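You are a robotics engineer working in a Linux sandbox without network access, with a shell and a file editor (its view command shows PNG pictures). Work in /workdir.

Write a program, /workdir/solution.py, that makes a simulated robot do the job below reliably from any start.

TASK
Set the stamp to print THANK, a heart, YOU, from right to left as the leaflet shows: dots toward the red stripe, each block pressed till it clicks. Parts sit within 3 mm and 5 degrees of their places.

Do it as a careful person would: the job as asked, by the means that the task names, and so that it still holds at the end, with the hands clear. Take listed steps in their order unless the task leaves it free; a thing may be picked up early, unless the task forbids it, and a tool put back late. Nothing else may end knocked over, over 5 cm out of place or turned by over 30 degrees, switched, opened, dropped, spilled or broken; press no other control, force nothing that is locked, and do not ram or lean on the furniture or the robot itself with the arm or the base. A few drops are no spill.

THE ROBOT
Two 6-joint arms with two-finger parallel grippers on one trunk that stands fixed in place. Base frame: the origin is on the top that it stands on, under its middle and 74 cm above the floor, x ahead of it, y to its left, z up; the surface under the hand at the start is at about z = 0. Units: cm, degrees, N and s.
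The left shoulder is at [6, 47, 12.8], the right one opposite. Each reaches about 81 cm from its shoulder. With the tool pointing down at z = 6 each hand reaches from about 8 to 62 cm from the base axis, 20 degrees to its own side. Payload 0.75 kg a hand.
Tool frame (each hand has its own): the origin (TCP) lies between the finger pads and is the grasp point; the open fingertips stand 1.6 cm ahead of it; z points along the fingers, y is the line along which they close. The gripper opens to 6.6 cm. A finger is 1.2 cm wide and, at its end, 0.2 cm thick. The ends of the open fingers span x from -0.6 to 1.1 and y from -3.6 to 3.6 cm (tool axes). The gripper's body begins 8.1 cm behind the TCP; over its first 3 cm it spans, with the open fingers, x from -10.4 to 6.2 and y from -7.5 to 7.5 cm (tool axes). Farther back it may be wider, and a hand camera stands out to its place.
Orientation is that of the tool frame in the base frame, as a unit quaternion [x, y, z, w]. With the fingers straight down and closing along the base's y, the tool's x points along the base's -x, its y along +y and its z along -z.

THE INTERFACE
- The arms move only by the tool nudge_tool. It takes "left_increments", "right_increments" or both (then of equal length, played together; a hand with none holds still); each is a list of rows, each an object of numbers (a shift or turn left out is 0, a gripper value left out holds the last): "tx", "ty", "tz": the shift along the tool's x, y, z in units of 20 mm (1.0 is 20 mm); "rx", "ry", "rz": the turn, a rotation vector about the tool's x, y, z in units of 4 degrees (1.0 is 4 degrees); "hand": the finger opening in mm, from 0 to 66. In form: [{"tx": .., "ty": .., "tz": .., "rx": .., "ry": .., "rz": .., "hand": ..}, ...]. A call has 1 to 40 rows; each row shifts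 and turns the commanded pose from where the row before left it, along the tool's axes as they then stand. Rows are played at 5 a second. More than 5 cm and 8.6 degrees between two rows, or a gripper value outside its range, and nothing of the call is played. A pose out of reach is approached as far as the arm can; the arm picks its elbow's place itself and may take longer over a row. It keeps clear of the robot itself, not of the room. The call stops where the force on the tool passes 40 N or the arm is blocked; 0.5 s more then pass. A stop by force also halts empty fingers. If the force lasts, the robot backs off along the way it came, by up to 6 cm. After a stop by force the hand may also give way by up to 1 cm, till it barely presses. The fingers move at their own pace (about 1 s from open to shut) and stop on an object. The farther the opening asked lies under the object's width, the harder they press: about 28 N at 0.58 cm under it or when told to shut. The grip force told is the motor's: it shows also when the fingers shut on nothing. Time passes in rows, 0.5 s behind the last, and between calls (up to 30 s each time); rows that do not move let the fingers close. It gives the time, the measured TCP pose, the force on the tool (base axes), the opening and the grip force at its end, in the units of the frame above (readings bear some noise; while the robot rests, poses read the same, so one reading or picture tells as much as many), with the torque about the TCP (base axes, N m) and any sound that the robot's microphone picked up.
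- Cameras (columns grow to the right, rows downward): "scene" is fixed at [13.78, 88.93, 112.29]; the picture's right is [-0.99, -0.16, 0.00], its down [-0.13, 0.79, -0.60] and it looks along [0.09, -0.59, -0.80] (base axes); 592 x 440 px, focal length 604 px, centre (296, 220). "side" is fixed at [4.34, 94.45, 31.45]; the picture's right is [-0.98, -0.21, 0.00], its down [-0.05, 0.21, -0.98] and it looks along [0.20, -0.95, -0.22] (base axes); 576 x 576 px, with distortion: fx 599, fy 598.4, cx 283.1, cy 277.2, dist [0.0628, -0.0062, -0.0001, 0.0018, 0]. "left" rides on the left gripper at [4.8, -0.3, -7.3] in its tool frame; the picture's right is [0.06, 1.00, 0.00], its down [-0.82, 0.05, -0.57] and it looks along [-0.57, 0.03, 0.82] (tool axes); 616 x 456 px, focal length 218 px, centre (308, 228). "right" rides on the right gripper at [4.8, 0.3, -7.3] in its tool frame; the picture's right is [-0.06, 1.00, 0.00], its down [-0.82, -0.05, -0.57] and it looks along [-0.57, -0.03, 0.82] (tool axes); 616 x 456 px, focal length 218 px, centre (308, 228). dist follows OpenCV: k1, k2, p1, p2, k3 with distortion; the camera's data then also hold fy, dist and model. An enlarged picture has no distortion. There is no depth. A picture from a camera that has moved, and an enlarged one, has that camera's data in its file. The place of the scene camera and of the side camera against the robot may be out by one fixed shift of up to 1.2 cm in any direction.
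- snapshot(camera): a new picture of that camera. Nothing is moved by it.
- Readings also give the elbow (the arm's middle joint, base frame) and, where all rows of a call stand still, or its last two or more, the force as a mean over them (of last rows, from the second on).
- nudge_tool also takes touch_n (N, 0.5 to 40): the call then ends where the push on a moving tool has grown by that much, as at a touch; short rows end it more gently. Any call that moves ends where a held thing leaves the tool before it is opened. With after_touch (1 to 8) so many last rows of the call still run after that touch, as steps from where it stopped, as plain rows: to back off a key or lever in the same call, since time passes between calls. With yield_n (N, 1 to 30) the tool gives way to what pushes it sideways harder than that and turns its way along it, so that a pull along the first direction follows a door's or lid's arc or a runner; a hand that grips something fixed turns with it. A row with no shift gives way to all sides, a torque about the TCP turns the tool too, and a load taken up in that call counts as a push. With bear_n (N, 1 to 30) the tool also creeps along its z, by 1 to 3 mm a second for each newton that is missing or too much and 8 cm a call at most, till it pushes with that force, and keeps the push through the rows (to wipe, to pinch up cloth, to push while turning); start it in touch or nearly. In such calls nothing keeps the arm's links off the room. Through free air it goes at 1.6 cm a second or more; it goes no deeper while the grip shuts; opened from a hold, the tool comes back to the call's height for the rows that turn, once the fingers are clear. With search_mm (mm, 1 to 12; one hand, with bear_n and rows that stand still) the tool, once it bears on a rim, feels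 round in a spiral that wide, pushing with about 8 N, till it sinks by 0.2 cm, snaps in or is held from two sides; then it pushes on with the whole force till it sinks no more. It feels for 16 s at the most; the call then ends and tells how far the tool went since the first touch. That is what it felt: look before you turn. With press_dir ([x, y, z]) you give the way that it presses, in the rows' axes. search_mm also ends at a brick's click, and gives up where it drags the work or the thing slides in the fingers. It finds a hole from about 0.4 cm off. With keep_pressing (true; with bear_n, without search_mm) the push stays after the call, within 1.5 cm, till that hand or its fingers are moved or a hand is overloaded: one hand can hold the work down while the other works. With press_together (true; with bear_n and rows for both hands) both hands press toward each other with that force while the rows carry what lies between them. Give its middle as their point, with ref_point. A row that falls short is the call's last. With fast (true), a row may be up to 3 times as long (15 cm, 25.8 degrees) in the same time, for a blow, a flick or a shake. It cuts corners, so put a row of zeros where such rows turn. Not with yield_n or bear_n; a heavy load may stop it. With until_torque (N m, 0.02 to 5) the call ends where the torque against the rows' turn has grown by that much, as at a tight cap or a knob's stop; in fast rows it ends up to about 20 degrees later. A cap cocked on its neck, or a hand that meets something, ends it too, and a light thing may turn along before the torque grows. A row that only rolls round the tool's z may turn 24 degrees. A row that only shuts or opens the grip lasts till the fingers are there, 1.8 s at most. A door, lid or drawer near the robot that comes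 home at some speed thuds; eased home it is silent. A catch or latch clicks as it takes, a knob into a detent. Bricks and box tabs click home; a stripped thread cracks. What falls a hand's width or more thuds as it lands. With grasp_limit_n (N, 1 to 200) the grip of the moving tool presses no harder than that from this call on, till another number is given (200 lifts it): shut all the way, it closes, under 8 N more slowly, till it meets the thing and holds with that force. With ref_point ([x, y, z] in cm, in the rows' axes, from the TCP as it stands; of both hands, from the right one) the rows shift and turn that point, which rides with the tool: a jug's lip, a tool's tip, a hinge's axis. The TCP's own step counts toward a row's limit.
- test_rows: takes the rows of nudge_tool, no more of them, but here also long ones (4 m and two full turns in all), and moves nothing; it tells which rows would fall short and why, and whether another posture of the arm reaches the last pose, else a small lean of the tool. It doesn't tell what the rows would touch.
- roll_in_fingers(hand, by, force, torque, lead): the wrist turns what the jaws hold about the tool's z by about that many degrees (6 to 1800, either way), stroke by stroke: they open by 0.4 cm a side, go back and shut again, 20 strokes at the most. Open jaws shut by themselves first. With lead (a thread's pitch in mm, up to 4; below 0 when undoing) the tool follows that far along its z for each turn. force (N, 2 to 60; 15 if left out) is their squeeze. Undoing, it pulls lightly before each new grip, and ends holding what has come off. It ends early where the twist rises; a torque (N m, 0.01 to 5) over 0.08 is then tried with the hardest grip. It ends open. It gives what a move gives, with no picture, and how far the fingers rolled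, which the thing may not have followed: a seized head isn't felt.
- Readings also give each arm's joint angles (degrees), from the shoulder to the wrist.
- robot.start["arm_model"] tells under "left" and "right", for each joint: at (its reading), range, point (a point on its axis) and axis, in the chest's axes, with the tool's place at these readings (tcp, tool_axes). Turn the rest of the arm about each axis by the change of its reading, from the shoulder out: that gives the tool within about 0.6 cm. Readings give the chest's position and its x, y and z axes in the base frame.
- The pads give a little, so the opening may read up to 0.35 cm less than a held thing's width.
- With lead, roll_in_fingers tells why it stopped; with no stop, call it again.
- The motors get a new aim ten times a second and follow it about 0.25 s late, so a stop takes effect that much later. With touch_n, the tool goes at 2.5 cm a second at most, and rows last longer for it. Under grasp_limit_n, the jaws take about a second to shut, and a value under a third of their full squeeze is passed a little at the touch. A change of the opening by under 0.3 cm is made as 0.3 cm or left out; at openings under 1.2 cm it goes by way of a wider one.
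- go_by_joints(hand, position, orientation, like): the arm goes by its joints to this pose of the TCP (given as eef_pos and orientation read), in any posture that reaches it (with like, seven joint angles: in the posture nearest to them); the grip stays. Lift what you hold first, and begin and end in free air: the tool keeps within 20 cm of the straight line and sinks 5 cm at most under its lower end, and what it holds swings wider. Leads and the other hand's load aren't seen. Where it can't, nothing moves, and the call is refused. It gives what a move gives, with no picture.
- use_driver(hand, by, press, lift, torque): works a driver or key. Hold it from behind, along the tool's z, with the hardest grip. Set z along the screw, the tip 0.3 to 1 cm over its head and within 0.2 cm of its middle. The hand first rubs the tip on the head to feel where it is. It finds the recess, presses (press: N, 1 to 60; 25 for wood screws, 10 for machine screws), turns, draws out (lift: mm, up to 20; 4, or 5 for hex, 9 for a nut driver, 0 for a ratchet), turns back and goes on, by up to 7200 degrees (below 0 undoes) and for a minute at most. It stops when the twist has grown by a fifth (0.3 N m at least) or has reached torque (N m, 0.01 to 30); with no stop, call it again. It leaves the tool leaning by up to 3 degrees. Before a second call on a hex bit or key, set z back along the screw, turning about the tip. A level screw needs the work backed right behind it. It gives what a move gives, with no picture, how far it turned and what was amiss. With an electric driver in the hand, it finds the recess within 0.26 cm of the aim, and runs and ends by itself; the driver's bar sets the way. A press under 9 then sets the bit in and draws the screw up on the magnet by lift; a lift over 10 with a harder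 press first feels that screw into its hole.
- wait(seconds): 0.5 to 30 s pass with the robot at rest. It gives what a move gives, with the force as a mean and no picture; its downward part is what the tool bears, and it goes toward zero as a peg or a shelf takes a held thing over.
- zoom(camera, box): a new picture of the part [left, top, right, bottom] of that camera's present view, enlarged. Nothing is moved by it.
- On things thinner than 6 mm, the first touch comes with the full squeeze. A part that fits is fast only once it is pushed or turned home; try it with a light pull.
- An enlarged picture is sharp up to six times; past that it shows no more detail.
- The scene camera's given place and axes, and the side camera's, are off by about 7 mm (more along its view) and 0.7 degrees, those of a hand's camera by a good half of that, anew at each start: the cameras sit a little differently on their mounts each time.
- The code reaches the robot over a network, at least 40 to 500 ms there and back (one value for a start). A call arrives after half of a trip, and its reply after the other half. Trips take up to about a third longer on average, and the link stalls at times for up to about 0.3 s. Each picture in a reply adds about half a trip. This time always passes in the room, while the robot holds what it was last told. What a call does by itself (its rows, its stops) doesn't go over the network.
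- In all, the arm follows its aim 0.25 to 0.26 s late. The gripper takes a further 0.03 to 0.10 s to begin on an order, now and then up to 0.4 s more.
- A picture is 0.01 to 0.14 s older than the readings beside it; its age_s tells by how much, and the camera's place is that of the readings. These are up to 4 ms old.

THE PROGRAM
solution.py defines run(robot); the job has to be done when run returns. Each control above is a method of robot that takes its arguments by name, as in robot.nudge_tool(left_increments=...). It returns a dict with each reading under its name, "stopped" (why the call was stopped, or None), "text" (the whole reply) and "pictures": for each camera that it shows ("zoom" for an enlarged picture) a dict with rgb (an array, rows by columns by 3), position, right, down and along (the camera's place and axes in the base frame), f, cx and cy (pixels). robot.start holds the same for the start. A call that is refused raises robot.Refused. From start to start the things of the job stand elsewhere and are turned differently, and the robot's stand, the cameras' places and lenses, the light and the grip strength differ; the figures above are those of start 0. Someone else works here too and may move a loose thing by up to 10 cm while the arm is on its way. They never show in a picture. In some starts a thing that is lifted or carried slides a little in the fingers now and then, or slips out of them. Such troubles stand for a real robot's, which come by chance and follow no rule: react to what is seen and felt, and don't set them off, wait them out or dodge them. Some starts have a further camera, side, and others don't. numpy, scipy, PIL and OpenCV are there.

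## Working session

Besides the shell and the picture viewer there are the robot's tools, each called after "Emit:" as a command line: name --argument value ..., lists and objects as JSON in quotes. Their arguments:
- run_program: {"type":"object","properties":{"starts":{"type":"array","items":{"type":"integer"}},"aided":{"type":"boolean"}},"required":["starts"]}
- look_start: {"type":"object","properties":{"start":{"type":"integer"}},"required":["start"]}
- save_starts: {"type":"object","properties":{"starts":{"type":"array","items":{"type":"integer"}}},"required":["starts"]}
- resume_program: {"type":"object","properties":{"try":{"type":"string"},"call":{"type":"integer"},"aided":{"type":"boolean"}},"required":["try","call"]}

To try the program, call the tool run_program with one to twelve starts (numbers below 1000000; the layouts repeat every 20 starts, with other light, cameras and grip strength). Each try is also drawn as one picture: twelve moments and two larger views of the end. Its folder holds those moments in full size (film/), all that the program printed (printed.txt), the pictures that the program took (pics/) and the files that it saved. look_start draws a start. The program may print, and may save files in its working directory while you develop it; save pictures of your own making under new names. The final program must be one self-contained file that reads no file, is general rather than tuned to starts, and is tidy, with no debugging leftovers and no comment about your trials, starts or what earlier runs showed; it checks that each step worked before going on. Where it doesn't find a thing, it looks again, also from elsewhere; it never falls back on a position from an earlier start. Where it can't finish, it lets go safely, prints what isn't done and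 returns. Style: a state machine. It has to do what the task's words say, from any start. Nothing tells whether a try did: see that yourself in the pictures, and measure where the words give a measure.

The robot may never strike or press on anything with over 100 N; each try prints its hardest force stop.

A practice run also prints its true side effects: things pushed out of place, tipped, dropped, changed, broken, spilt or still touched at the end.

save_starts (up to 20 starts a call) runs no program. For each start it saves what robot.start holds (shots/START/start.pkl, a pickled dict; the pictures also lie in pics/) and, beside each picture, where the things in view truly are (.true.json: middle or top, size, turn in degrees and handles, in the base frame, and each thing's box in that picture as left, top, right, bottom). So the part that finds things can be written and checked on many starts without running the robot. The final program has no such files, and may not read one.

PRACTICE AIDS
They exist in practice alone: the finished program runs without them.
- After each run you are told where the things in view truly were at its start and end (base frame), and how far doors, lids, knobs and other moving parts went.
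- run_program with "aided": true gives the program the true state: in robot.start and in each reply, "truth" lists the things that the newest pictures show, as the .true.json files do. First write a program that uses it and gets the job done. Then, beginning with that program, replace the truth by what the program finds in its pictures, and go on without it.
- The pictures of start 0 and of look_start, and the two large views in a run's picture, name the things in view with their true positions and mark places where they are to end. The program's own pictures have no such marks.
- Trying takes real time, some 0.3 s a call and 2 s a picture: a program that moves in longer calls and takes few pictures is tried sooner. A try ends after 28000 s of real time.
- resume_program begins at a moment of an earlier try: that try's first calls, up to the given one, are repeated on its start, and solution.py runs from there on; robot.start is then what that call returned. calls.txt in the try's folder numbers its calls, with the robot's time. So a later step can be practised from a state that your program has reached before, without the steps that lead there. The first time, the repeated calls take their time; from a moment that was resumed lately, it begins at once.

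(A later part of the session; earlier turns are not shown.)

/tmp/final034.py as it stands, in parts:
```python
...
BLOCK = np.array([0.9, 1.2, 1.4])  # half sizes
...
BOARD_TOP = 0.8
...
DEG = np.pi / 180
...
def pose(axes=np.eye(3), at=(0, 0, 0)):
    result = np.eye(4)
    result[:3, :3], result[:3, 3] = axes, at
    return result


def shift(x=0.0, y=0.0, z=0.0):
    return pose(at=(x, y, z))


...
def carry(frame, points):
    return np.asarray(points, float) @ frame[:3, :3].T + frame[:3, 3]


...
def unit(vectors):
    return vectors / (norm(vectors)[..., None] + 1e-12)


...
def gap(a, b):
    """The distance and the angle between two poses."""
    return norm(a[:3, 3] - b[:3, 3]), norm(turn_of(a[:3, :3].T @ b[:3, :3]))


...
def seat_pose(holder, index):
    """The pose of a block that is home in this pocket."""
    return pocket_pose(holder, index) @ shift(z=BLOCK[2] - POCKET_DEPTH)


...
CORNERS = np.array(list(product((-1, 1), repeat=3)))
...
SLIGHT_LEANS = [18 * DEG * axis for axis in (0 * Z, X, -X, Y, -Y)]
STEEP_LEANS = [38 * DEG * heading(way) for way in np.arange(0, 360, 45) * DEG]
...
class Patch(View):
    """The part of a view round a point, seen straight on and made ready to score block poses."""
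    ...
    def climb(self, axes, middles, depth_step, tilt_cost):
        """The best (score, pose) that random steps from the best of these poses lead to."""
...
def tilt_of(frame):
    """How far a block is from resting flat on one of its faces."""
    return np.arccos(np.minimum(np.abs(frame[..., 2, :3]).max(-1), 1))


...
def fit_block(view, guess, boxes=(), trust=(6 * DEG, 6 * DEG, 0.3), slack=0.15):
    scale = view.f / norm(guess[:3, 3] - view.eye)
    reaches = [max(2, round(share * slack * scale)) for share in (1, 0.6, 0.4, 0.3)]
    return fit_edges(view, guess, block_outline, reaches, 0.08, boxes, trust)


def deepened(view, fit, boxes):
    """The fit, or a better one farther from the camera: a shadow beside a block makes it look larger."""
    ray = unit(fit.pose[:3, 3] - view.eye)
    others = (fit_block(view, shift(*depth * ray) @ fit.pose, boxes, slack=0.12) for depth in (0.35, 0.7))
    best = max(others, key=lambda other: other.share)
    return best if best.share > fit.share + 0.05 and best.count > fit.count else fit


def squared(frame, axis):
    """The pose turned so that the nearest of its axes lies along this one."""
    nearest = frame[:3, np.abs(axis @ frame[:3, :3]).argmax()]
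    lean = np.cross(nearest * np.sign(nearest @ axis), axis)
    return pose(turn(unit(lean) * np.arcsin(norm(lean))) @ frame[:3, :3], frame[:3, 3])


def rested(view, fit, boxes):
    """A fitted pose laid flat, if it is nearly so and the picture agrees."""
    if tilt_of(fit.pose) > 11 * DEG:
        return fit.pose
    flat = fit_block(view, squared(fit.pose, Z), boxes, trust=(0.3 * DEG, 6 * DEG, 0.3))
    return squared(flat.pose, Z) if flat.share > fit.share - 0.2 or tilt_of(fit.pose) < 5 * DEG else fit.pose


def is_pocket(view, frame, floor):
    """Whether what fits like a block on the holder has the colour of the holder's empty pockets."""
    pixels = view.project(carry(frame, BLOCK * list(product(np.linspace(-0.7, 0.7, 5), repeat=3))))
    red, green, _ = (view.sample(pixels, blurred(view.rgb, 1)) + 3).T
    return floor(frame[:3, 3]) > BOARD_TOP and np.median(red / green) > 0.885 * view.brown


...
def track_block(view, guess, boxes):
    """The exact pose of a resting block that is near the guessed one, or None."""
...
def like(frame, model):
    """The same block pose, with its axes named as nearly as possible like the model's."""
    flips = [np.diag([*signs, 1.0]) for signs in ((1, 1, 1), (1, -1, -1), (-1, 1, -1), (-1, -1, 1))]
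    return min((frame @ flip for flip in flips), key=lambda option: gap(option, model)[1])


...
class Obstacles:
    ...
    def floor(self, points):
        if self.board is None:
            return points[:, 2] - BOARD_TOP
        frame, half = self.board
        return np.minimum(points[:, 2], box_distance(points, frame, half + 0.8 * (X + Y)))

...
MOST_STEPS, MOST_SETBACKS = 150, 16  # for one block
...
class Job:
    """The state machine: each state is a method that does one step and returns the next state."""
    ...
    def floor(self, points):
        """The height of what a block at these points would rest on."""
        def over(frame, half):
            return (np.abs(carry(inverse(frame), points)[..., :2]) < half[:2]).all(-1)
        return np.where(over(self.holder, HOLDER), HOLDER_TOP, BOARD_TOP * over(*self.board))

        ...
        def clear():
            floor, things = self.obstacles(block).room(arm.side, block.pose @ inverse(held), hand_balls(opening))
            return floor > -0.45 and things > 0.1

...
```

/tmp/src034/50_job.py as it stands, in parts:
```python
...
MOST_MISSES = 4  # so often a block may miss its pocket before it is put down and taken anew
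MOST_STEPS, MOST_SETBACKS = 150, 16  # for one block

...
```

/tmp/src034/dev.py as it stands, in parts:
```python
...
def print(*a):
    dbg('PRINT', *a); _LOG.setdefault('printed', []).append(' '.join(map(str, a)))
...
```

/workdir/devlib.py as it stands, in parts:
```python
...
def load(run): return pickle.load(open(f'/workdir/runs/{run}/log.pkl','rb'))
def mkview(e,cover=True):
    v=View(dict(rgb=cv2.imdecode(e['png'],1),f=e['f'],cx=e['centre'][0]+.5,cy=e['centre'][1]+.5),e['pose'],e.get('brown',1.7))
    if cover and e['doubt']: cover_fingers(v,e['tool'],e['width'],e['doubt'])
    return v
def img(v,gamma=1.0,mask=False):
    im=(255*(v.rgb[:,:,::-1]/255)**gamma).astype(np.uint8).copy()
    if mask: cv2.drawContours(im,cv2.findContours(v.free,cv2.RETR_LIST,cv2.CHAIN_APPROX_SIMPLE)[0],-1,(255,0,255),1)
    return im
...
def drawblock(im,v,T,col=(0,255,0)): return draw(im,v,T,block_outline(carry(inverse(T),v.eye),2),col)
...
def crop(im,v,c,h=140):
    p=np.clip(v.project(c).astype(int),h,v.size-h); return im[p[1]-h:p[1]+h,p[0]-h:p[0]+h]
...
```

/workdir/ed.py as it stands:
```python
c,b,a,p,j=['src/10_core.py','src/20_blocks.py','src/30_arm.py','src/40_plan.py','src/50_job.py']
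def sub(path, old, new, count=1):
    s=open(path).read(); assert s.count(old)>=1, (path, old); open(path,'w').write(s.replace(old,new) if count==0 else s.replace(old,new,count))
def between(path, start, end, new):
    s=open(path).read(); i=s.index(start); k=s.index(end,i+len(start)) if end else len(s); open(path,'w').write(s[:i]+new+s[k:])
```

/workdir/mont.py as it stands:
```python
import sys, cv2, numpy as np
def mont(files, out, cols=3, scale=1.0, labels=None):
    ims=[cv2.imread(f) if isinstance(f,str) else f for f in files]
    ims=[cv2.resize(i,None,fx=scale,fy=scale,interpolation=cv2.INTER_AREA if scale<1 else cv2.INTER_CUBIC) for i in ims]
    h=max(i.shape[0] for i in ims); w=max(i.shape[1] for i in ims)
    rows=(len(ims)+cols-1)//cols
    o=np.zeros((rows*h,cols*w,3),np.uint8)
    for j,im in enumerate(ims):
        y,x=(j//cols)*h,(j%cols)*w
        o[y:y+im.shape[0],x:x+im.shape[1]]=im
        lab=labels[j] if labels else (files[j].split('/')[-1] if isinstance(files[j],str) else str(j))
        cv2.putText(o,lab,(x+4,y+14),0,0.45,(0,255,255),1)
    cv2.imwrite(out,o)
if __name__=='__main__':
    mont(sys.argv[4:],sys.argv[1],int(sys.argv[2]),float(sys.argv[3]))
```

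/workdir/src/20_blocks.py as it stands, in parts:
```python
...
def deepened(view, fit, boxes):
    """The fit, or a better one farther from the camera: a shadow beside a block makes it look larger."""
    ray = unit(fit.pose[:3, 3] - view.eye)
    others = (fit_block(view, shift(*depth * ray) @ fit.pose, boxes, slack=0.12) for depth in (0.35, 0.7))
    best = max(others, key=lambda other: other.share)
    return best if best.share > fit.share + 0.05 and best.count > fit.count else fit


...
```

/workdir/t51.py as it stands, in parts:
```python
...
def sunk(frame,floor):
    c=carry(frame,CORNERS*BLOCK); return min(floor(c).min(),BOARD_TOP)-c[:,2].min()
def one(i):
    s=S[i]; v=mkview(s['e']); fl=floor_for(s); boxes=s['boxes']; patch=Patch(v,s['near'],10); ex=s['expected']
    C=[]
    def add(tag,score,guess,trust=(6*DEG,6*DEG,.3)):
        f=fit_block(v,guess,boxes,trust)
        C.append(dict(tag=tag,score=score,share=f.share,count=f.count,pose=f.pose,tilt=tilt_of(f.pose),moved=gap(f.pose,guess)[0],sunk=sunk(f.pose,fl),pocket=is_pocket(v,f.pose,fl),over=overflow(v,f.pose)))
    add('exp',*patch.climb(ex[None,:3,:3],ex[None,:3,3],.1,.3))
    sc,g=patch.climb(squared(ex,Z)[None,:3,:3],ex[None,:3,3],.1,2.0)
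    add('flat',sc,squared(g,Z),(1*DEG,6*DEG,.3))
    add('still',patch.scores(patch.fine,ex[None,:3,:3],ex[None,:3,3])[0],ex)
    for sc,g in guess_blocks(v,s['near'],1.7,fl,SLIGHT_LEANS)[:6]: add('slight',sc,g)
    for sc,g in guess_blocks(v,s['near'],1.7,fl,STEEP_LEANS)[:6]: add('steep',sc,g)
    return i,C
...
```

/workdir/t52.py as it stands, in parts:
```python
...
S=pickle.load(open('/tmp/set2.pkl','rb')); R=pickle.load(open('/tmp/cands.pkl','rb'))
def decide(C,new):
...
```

View /tmp/m.png

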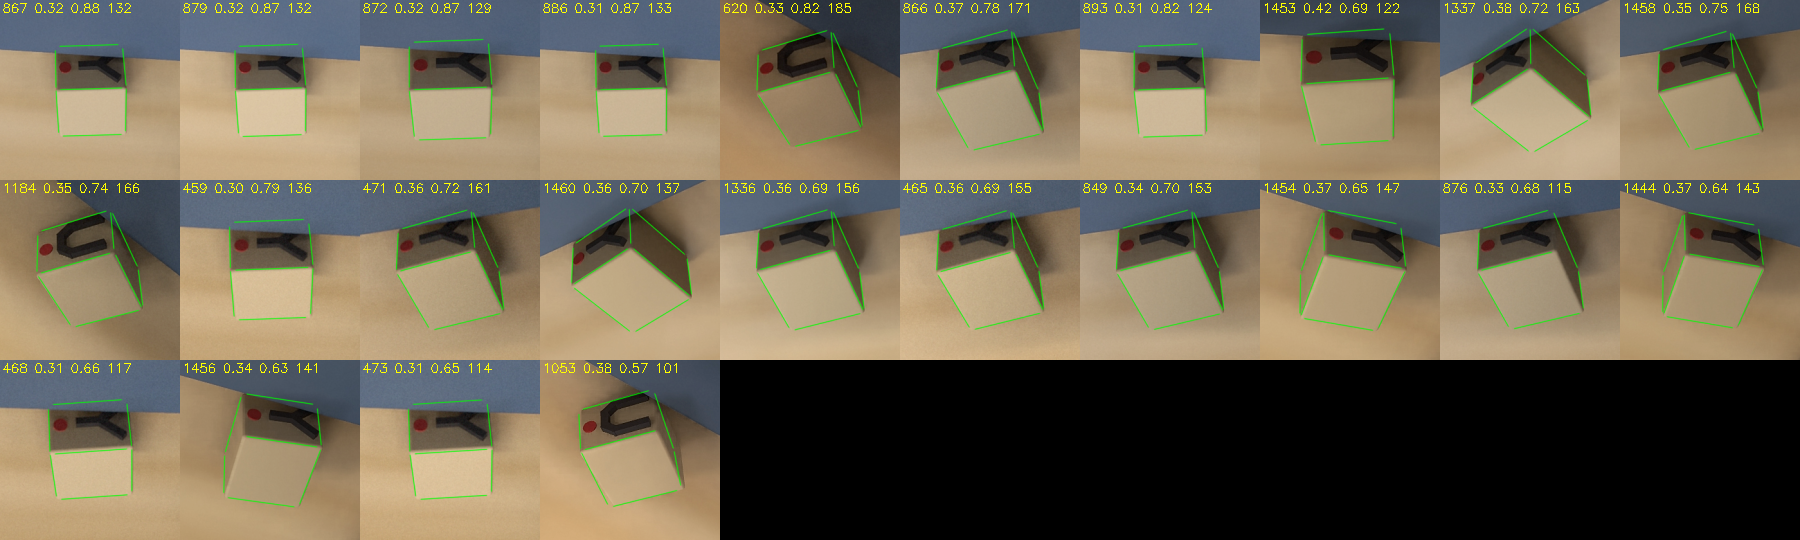

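```bash
cd /workdir && cat > t53.py <<'E'
from t52 import *
def new(c,sc,ok):
    rests=abs(c['sunk'])<.35 and c['tilt']<5*DEG
    return ok or rests and sc>.28 and c['share']>.6 and c['count']>100
rows=[]; n=0
for i,C in R.items():
    a,b=decide(C,None),decide(C,new)
    if a is None: n+=b is not None; continue
    d,t=gap(like(b['pose'],a['pose']),a['pose'])
    if d>.25 or t>4*DEG: rows.append((i,a,b))
print('newly found',n,'changed',len(rows))
print('accepted sunk', np.percentile([decide(C,None)['sunk'] for C in R.values() if decide(C,None)],[0,1,5,50,95,99,100]))
ims=[]
for i,a,b in rows[:48]:
    s=S[i]; v=mkview(s['e']); im=img(v,.8); drawblock(im,v,a['pose'],(0,0,255)); drawblock(im,v,b['pose']); t=cv2.resize(crop(im,v,b['pose'][:3,3],140),(224,224),interpolation=cv2.INTER_AREA)
    for k,c in enumerate((a,b)): cv2.putText(t,'%s %.2f %.2f t%d s%.2f'%(c['tag'][:2],c['score'],c['share'],c['tilt']/DEG,c['sunk']),(2,12+14*k),0,.42,(0,255,255),1)
    cv2.putText(t,str(i),(2,218),0,.42,(0,255,255),1); ims.append(t)
while len(ims)%8: ims.append(ims[0]*0)
cv2.imwrite('/tmp/m.png',np.vstack([np.hstack(ims[i:i+8]) for i in range(0,len(ims),8)]))
E
python3 t53.py
```

```text
newly found 23 changed 48
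accepted sunk [-2.47 -2.13 -1.31  0.01  0.24  0.48  1.07]
```

View /tmp/m.png

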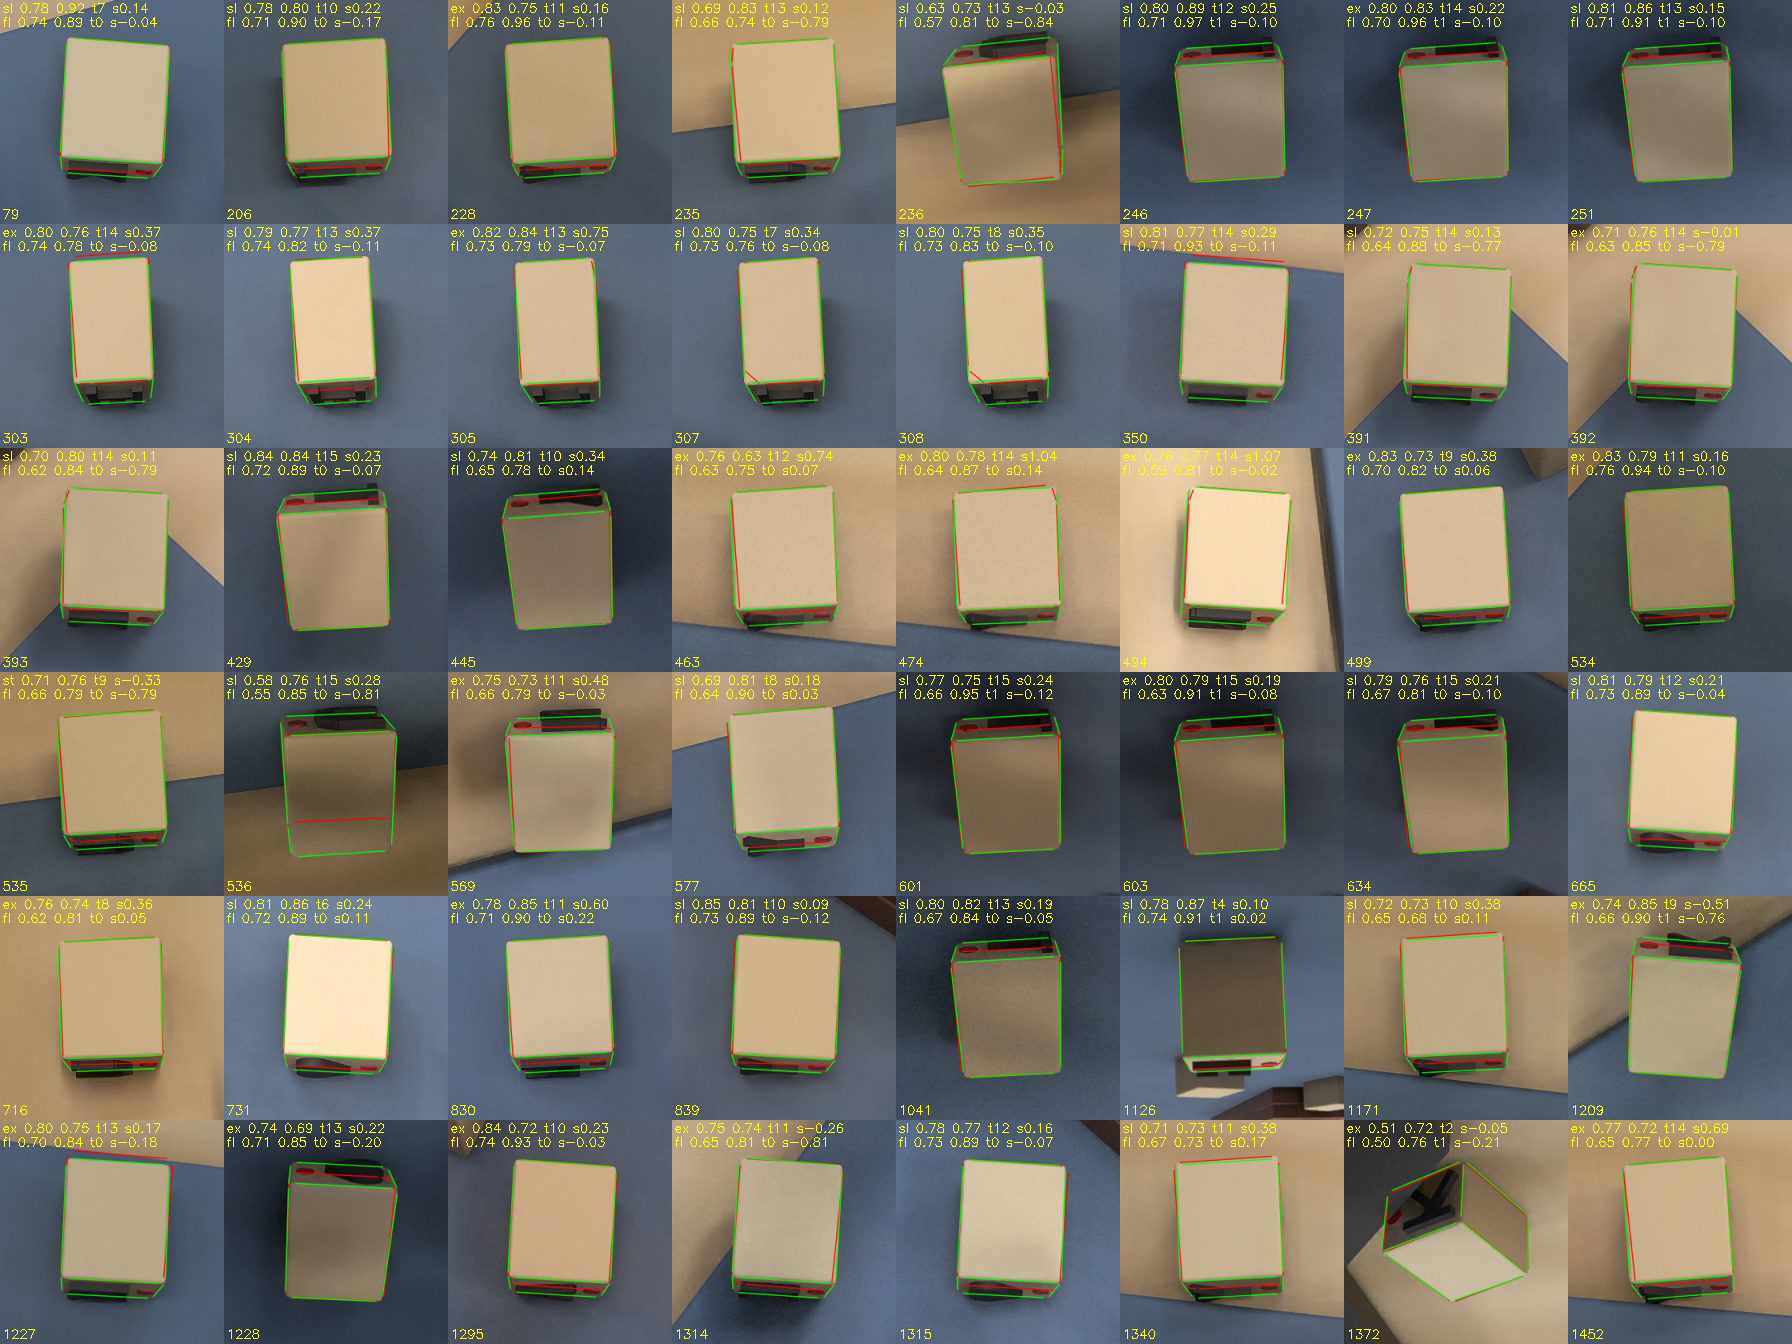

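```bash
cd /workdir && cat > t54.py <<'E'
from t52 import *
def new(c,sc,ok):
    rests=abs(c['sunk'])<.35 and c['tilt']<5*DEG
    return ok or rests and sc>.28 and c['share']>.6 and c['count']>100
rows=[]
for i,C in R.items():
    b=decide(C,new)
    if b is not None and (b['tilt']>5*DEG or b['sunk']>.33): rows.append((i,[c for c in C if c['tag']=='flat'][0],b))
rows.sort(key=lambda r:-(r[1]['share']-r[2]['share']))
print(len(rows)); ims=[]
for i,a,b in rows[:48]:
    s=S[i]; v=mkview(s['e']); im=img(v,.8); drawblock(im,v,a['pose'],(255,0,255)); drawblock(im,v,b['pose']); t=cv2.resize(crop(im,v,b['pose'][:3,3],140),(224,224),interpolation=cv2.INTER_AREA)
    for k,c in enumerate((a,b)): cv2.putText(t,'%s %.2f %.2f t%d s%.2f'%(c['tag'][:2],c['score'],c['share'],c['tilt']/DEG,c['sunk']),(2,12+14*k),0,.42,(0,0,255),1)
    cv2.putText(t,'%d e%d'%(i,tilt_of(s['expected'])/DEG),(2,218),0,.42,(0,0,255),1); ims.append(t)
while len(ims)%8: ims.append(ims[0]*0)
cv2.imwrite('/tmp/m.png',np.vstack([np.hstack(ims[i:i+8]) for i in range(0,len(ims),8)]))
E
python3 t54.py
```

```text
133
```

View /tmp/m.png

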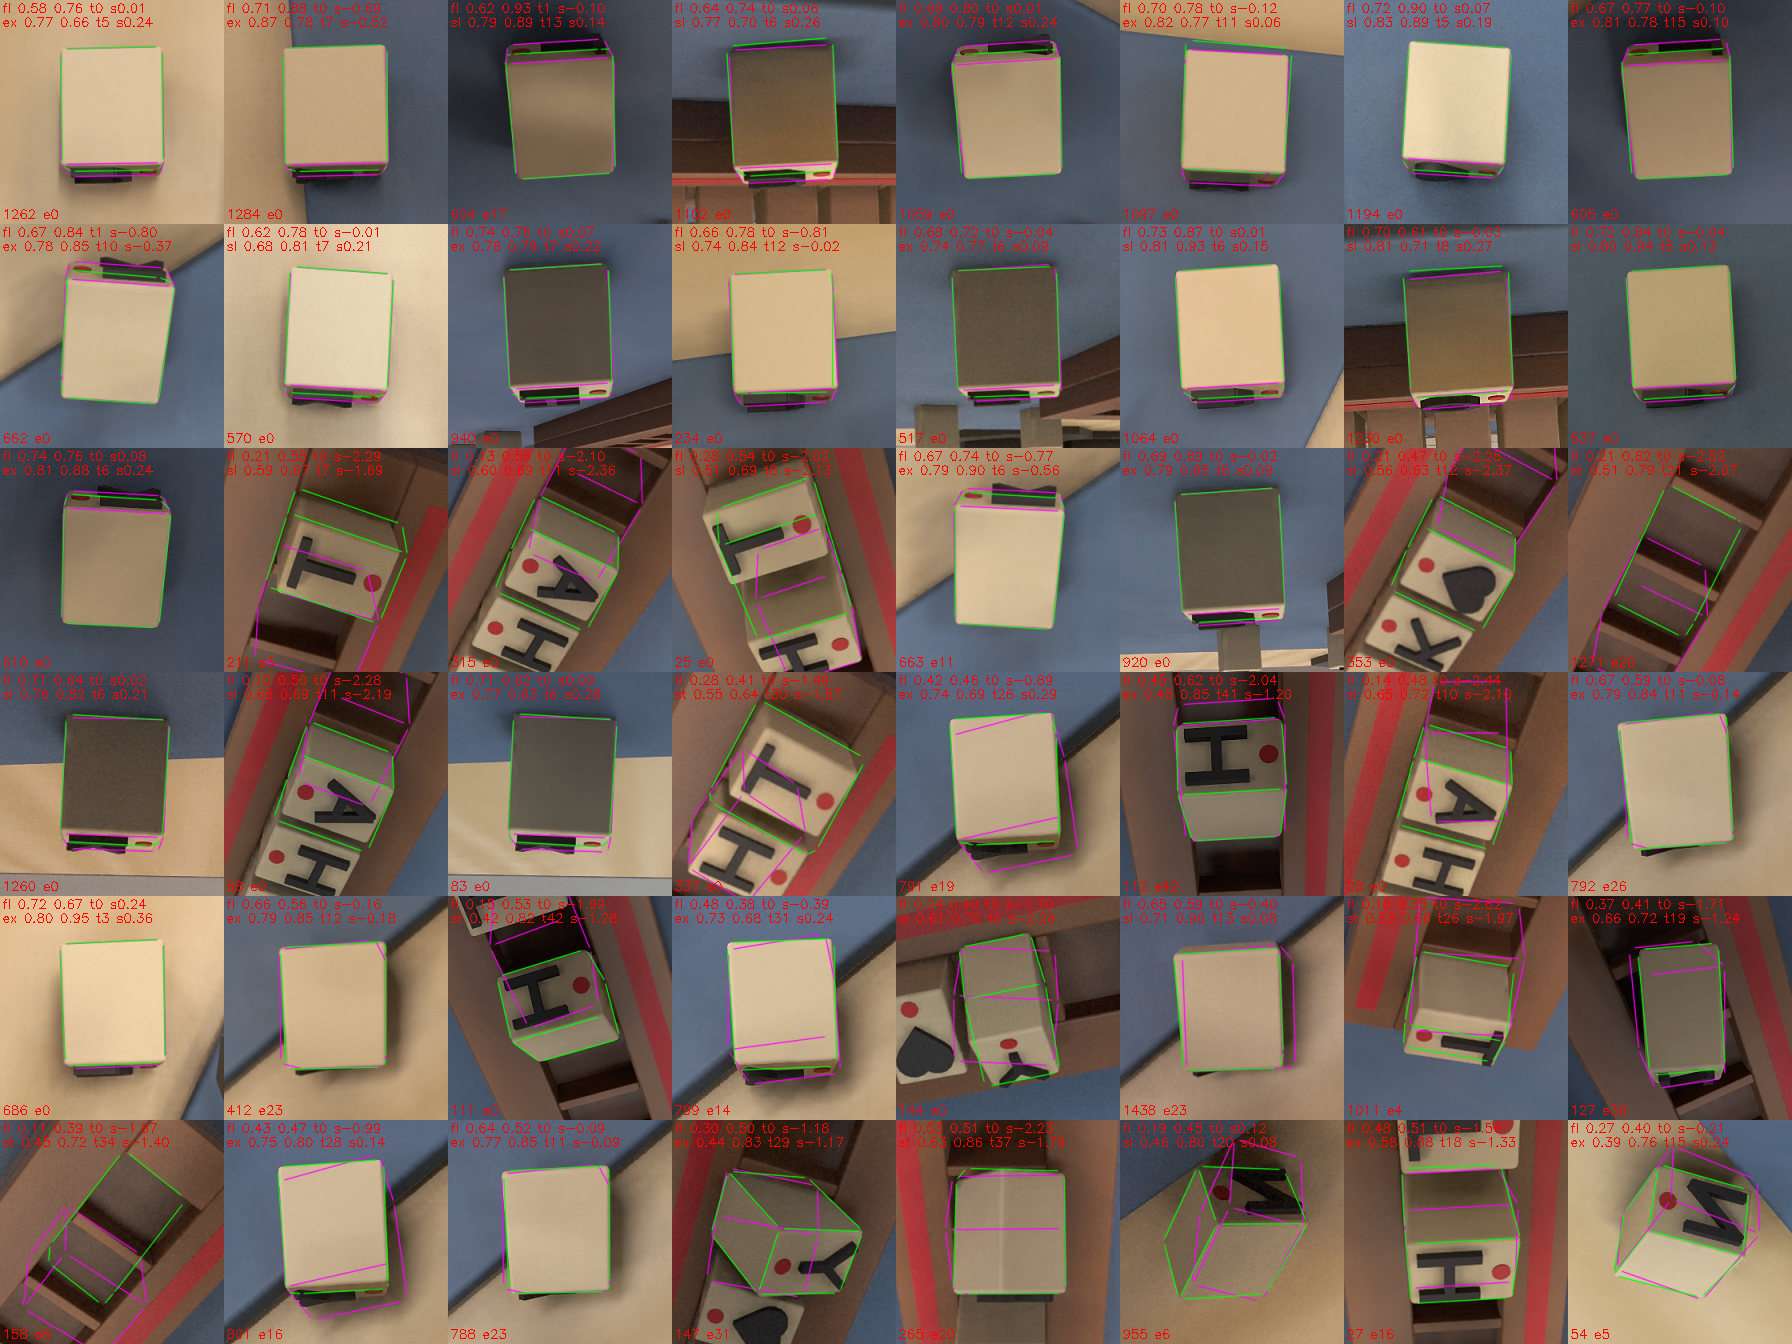

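```bash
cd /workdir && python3 - <<'E'
from ed import *
between(b,'def deepened(','def squared(','''def deepened(view, fit, boxes):
    """The fit, or a better one farther from the camera: a shadow beside a block makes it look larger."""
    ray, trust = unit(fit.pose[:3, 3] - view.eye), (1 * DEG, 6 * DEG, 0.3)
    others = (fit_block(view, shift(*depth * ray) @ fit.pose, boxes, trust, slack=0.12) for depth in (0.35, 0.7))
    best = max(others, key=lambda other: other.share)
    return best if best.share > fit.share + 0.05 and best.count > fit.count else fit


''')
between(b,'def locate_block(','def track_block(','''def sunk(frame, floor):
    """How deep a block in this pose would lie in the table or the board."""
    corners = carry(frame, CORNERS * BLOCK)
    return min(floor(corners).min(), BOARD_TOP) - corners[:, 2].min()


def locate_block(view, near, floor, boxes, expected=(), radius=1.7):
    """The exact pose of the resting block that a close picture shows near a point, or None."""
    def judged(score, guess, favour=0.0, play=6 * DEG):
        fit = fit_block(view, guess, boxes, (play, 6 * DEG, 0.3))
        tilt, depth = tilt_of(fit.pose), sunk(fit.pose, floor)
        plain = score > 0.35 and fit.share > max(0.58, 1.16 - score) and fit.count > 70
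        faint = score > 0.28 and fit.share > 0.6 and fit.count > 100 and tilt < 5 * DEG and abs(depth) < 0.35
        doubt = 0.3 * tilt + 0.2 * gap(fit.pose, guess)[0] + 0.6 * max(depth - 0.25, 0)
        return (fit.share + score + favour - doubt) * ((plain or faint) and not is_pocket(view, fit.pose, floor)), fit

    patch, options = Patch(view, near, 10), []
    for frame in expected:
        score, guess = patch.climb(frame[None, :3, :3], frame[None, :3, 3], 0.1, 0.3)
        options.append(judged(score + 0.05, guess))
        # A letter seen at a grazing angle makes a flat block look tilted, so the flat pose is favoured.
        score, guess = patch.climb(squared(frame, Z)[None, :3, :3], frame[None, :3, 3], 0.1, 2.0)
        options.append(judged(score + 0.05, squared(guess, Z), 0.12, 1 * DEG))
    for leans in (SLIGHT_LEANS, STEEP_LEANS):
        options += [judged(*guess) for guess in guess_blocks(view, near, radius, floor, leans)[:6]]
        merit, best = max(options, key=lambda option: option[0])
        if merit > 1.35:
            break
    return rested(view, deepened(view, best, boxes), boxes) if merit > 0 else None


''')
E
cat > t55.py <<'E'
import os; os.environ['OMP_NUM_THREADS']='1'; os.environ['OPENBLAS_NUM_THREADS']='1'
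from devlib import *
from multiprocessing import Pool
cv2.setNumThreads(1)
OLD={}
for f in ('10_core','20_blocks'): exec(open(f'/tmp/src034/{f}.py').read(),OLD)
S=pickle.load(open('/tmp/set2.pkl','rb'))
_g=guess_blocks; cache={}
def guess_blocks(view,near,radius,floor,leans=(0*Z,)):
    k=len(leans)
    if k not in cache: cache[k]=_g(view,near,radius,floor,leans)
    return cache[k]
import devlib; devlib.guess_blocks=guess_blocks; OLD['guess_blocks']=guess_blocks
def floor_for(s):
    j=Job.__new__(Job); j.holder,j.board=s['holder'],s['board']; return j.floor
def one(i):
    s=S[i]; v=mkview(s['e']); fl=floor_for(s); cache.clear()
    seats=[seat_pose(s['holder'],k) for k in range(s['home'],9)]
    ex=[s['expected']]+[shift(z=.1)@t for t in seats if gap(t,s['expected'])[0]<2.5]
    return i,(OLD['locate_block'](v,s['near'],fl,s['boxes'],ex),locate_block(v,s['near'],fl,s['boxes'],ex))
if __name__=='__main__':
    I=list(pickle.load(open('/tmp/cands.pkl','rb')))
    with Pool(2) as p: R=dict(p.imap_unordered(one,I,8))
    pickle.dump(R,open('/tmp/both.pkl','wb'))
E
time python3 t55.py
```

```text
real	9m10.171s
user	18m1.901s
sys	0m3.882s
```

```bash
cd /workdir && cat > t56.py <<'E'
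from devlib import *
S=pickle.load(open('/tmp/set2.pkl','rb')); R=pickle.load(open('/tmp/both.pkl','rb'))
def floor_for(s):
    j=Job.__new__(Job); j.holder,j.board=s['holder'],s['board']; return j.floor
print('lost',[i for i,(a,b) in R.items() if a is not None and b is None],'gained',len([i for i,(a,b) in R.items() if a is None and b is not None]))
rows=[]
for i,(a,b) in R.items():
    if b is None: continue
    if a is None: rows.append((1,i,b,b)); continue
    d,t=gap(like(b,a),a)
    if d>.3 or t>5*DEG: rows.append((2 if tilt_of(a)>.1 and tilt_of(b)<.01 and t<17*DEG else 0,i,a,b))
rows.sort(key=lambda r:r[:2])
from collections import Counter
print(Counter(r[0] for r in rows))
for k in (0,1):
    z=[sunk(R[i][k],floor_for(S[i])) for i in R if R[i][k] is not None and tilt_of(R[i][k])<.01]; z=np.array(z); z=z[z>-.55]
    print('flat',len(z),np.percentile(z,[0,1,5,50,95,99,100]),'tilted',sum(R[i][k] is not None and tilt_of(R[i][k])>.01 for i in R))
def sheet(rows,name):
    ims=[]
    for _,i,a,b in rows:
        s=S[i]; v=mkview(s['e']); im=img(v,.8); drawblock(im,v,a,(0,0,255)); drawblock(im,v,b); t=cv2.resize(crop(im,v,b[:3,3],140),(180,180),interpolation=cv2.INTER_AREA)
        for k,c in enumerate((a,b)): cv2.putText(t,'t%d z%.2f'%(tilt_of(c)/DEG,c[2,3]),(2,12+14*k),0,.42,(0,0,255),1)
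        cv2.putText(t,'%d'%i,(2,174),0,.42,(0,0,255),1); ims.append(t)
    while len(ims)%10: ims.append(ims[0]*0)
    cv2.imwrite(name,np.vstack([np.hstack(ims[i:i+10]) for i in range(0,len(ims),10)]))
sheet([r for r in rows if r[0]<2][:60],'/tmp/m.png'); sheet([r for r in rows if r[0]==2][:60],'/tmp/m2.png')
E
python3 t56.py
```

```text
lost [] gained 23
Counter({2: 37, 1: 23, 0: 18})
flat 423 [-0.31 -0.26 -0.16 -0.02  0.14  0.23  0.27] tilted 152
flat 476 [-0.35 -0.27 -0.18 -0.02  0.14  0.24  0.29] tilted 112
```

View /tmp/m.png

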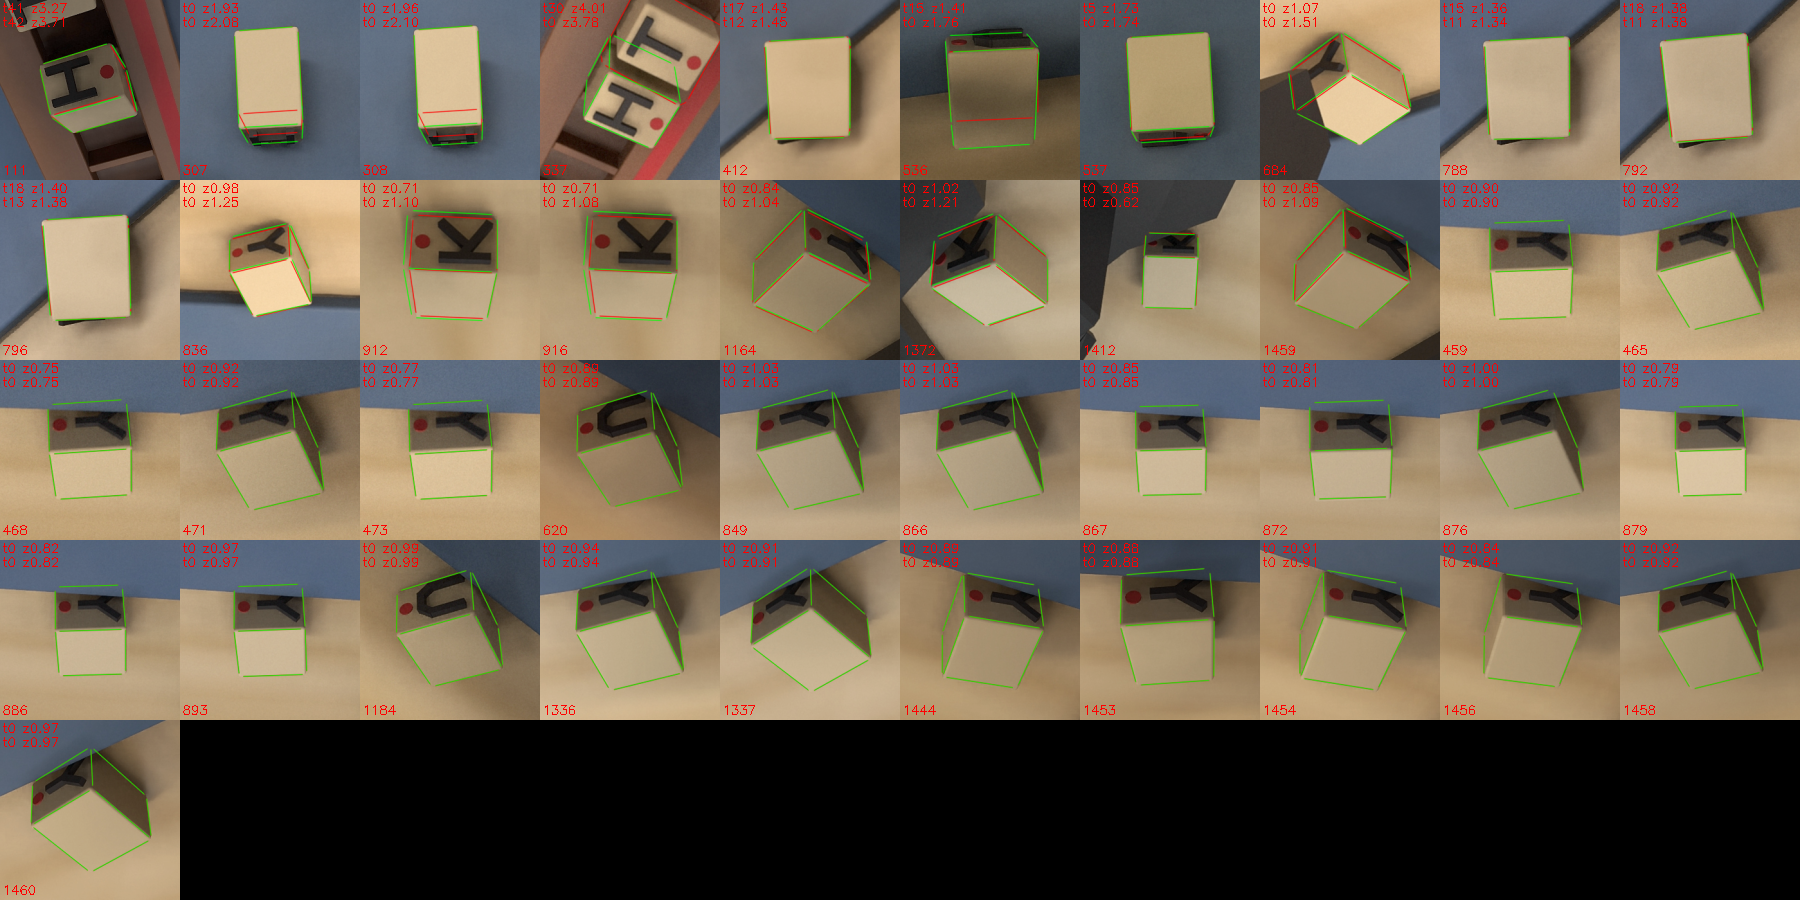

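View /tmp/m2.png

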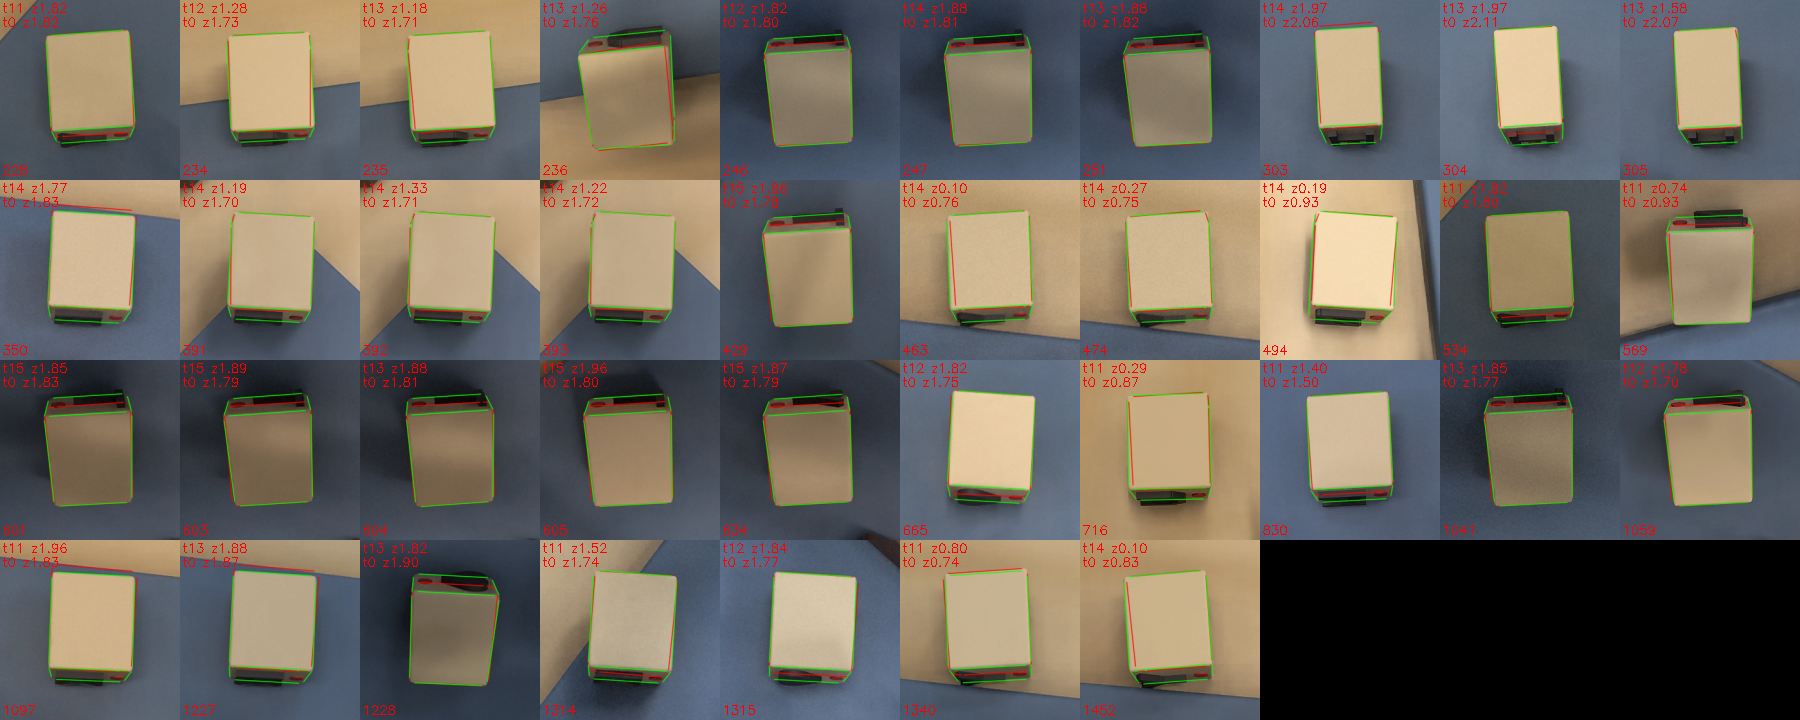

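```bash
cd /workdir && python3 - <<'E'
from ed import *
sub(b,'''    ray, trust = unit(fit.pose[:3, 3] - view.eye), (1 * DEG, 6 * DEG, 0.3)
''','''    ray = unit(fit.pose[:3, 3] - view.eye)
    trust = (1 * DEG if tilt_of(fit.pose) < 3 * DEG else 6 * DEG, 6 * DEG, 0.3)
''')
sub(j,'MOST_STEPS, MOST_SETBACKS = 150, 16','MOST_STEPS, MOST_SETBACKS = 400, 16')
E
cat runs/018_*/dev.txt runs/020_*/dev.txt runs/024_*/dev.txt > /tmp/all.txt
grep -c ' approach ' /tmp/all.txt
grep ' approach ' /tmp/all.txt | awk '{print $4,$5,($6>1?"moved":"-"),($7>10?"turned":"-"),$8}' | sort | uniq -c
grep -c ' near ' /tmp/all.txt; grep -c ' near None' /tmp/all.txt; grep -E 'SETBACK' /tmp/all.txt | sed -E 's/^\[[^]]*\] *//' | cut -c1-90 | sort | uniq -c; grep -c MISS /tmp/all.txt; grep -c '\] SET ' /tmp/all.txt; grep -l ' near None' runs/0{18,20,24}_*/dev.txt
```

```text
532
      5 False False - - True
    492 True False - - True
      3 True False - turned False
     27 True False - turned True
      1 True False moved - True
      2 True False moved turned True
      2 True True - - True
737
9
      7 SETBACK pick the fingers didn't close on the block
      1 SETBACK put_down the block isn't in the fingers as it should be
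67
324
runs/018_start83/dev.txt
runs/020_start84/dev.txt
runs/020_start85/dev.txt
runs/024_start116/dev.txt
```

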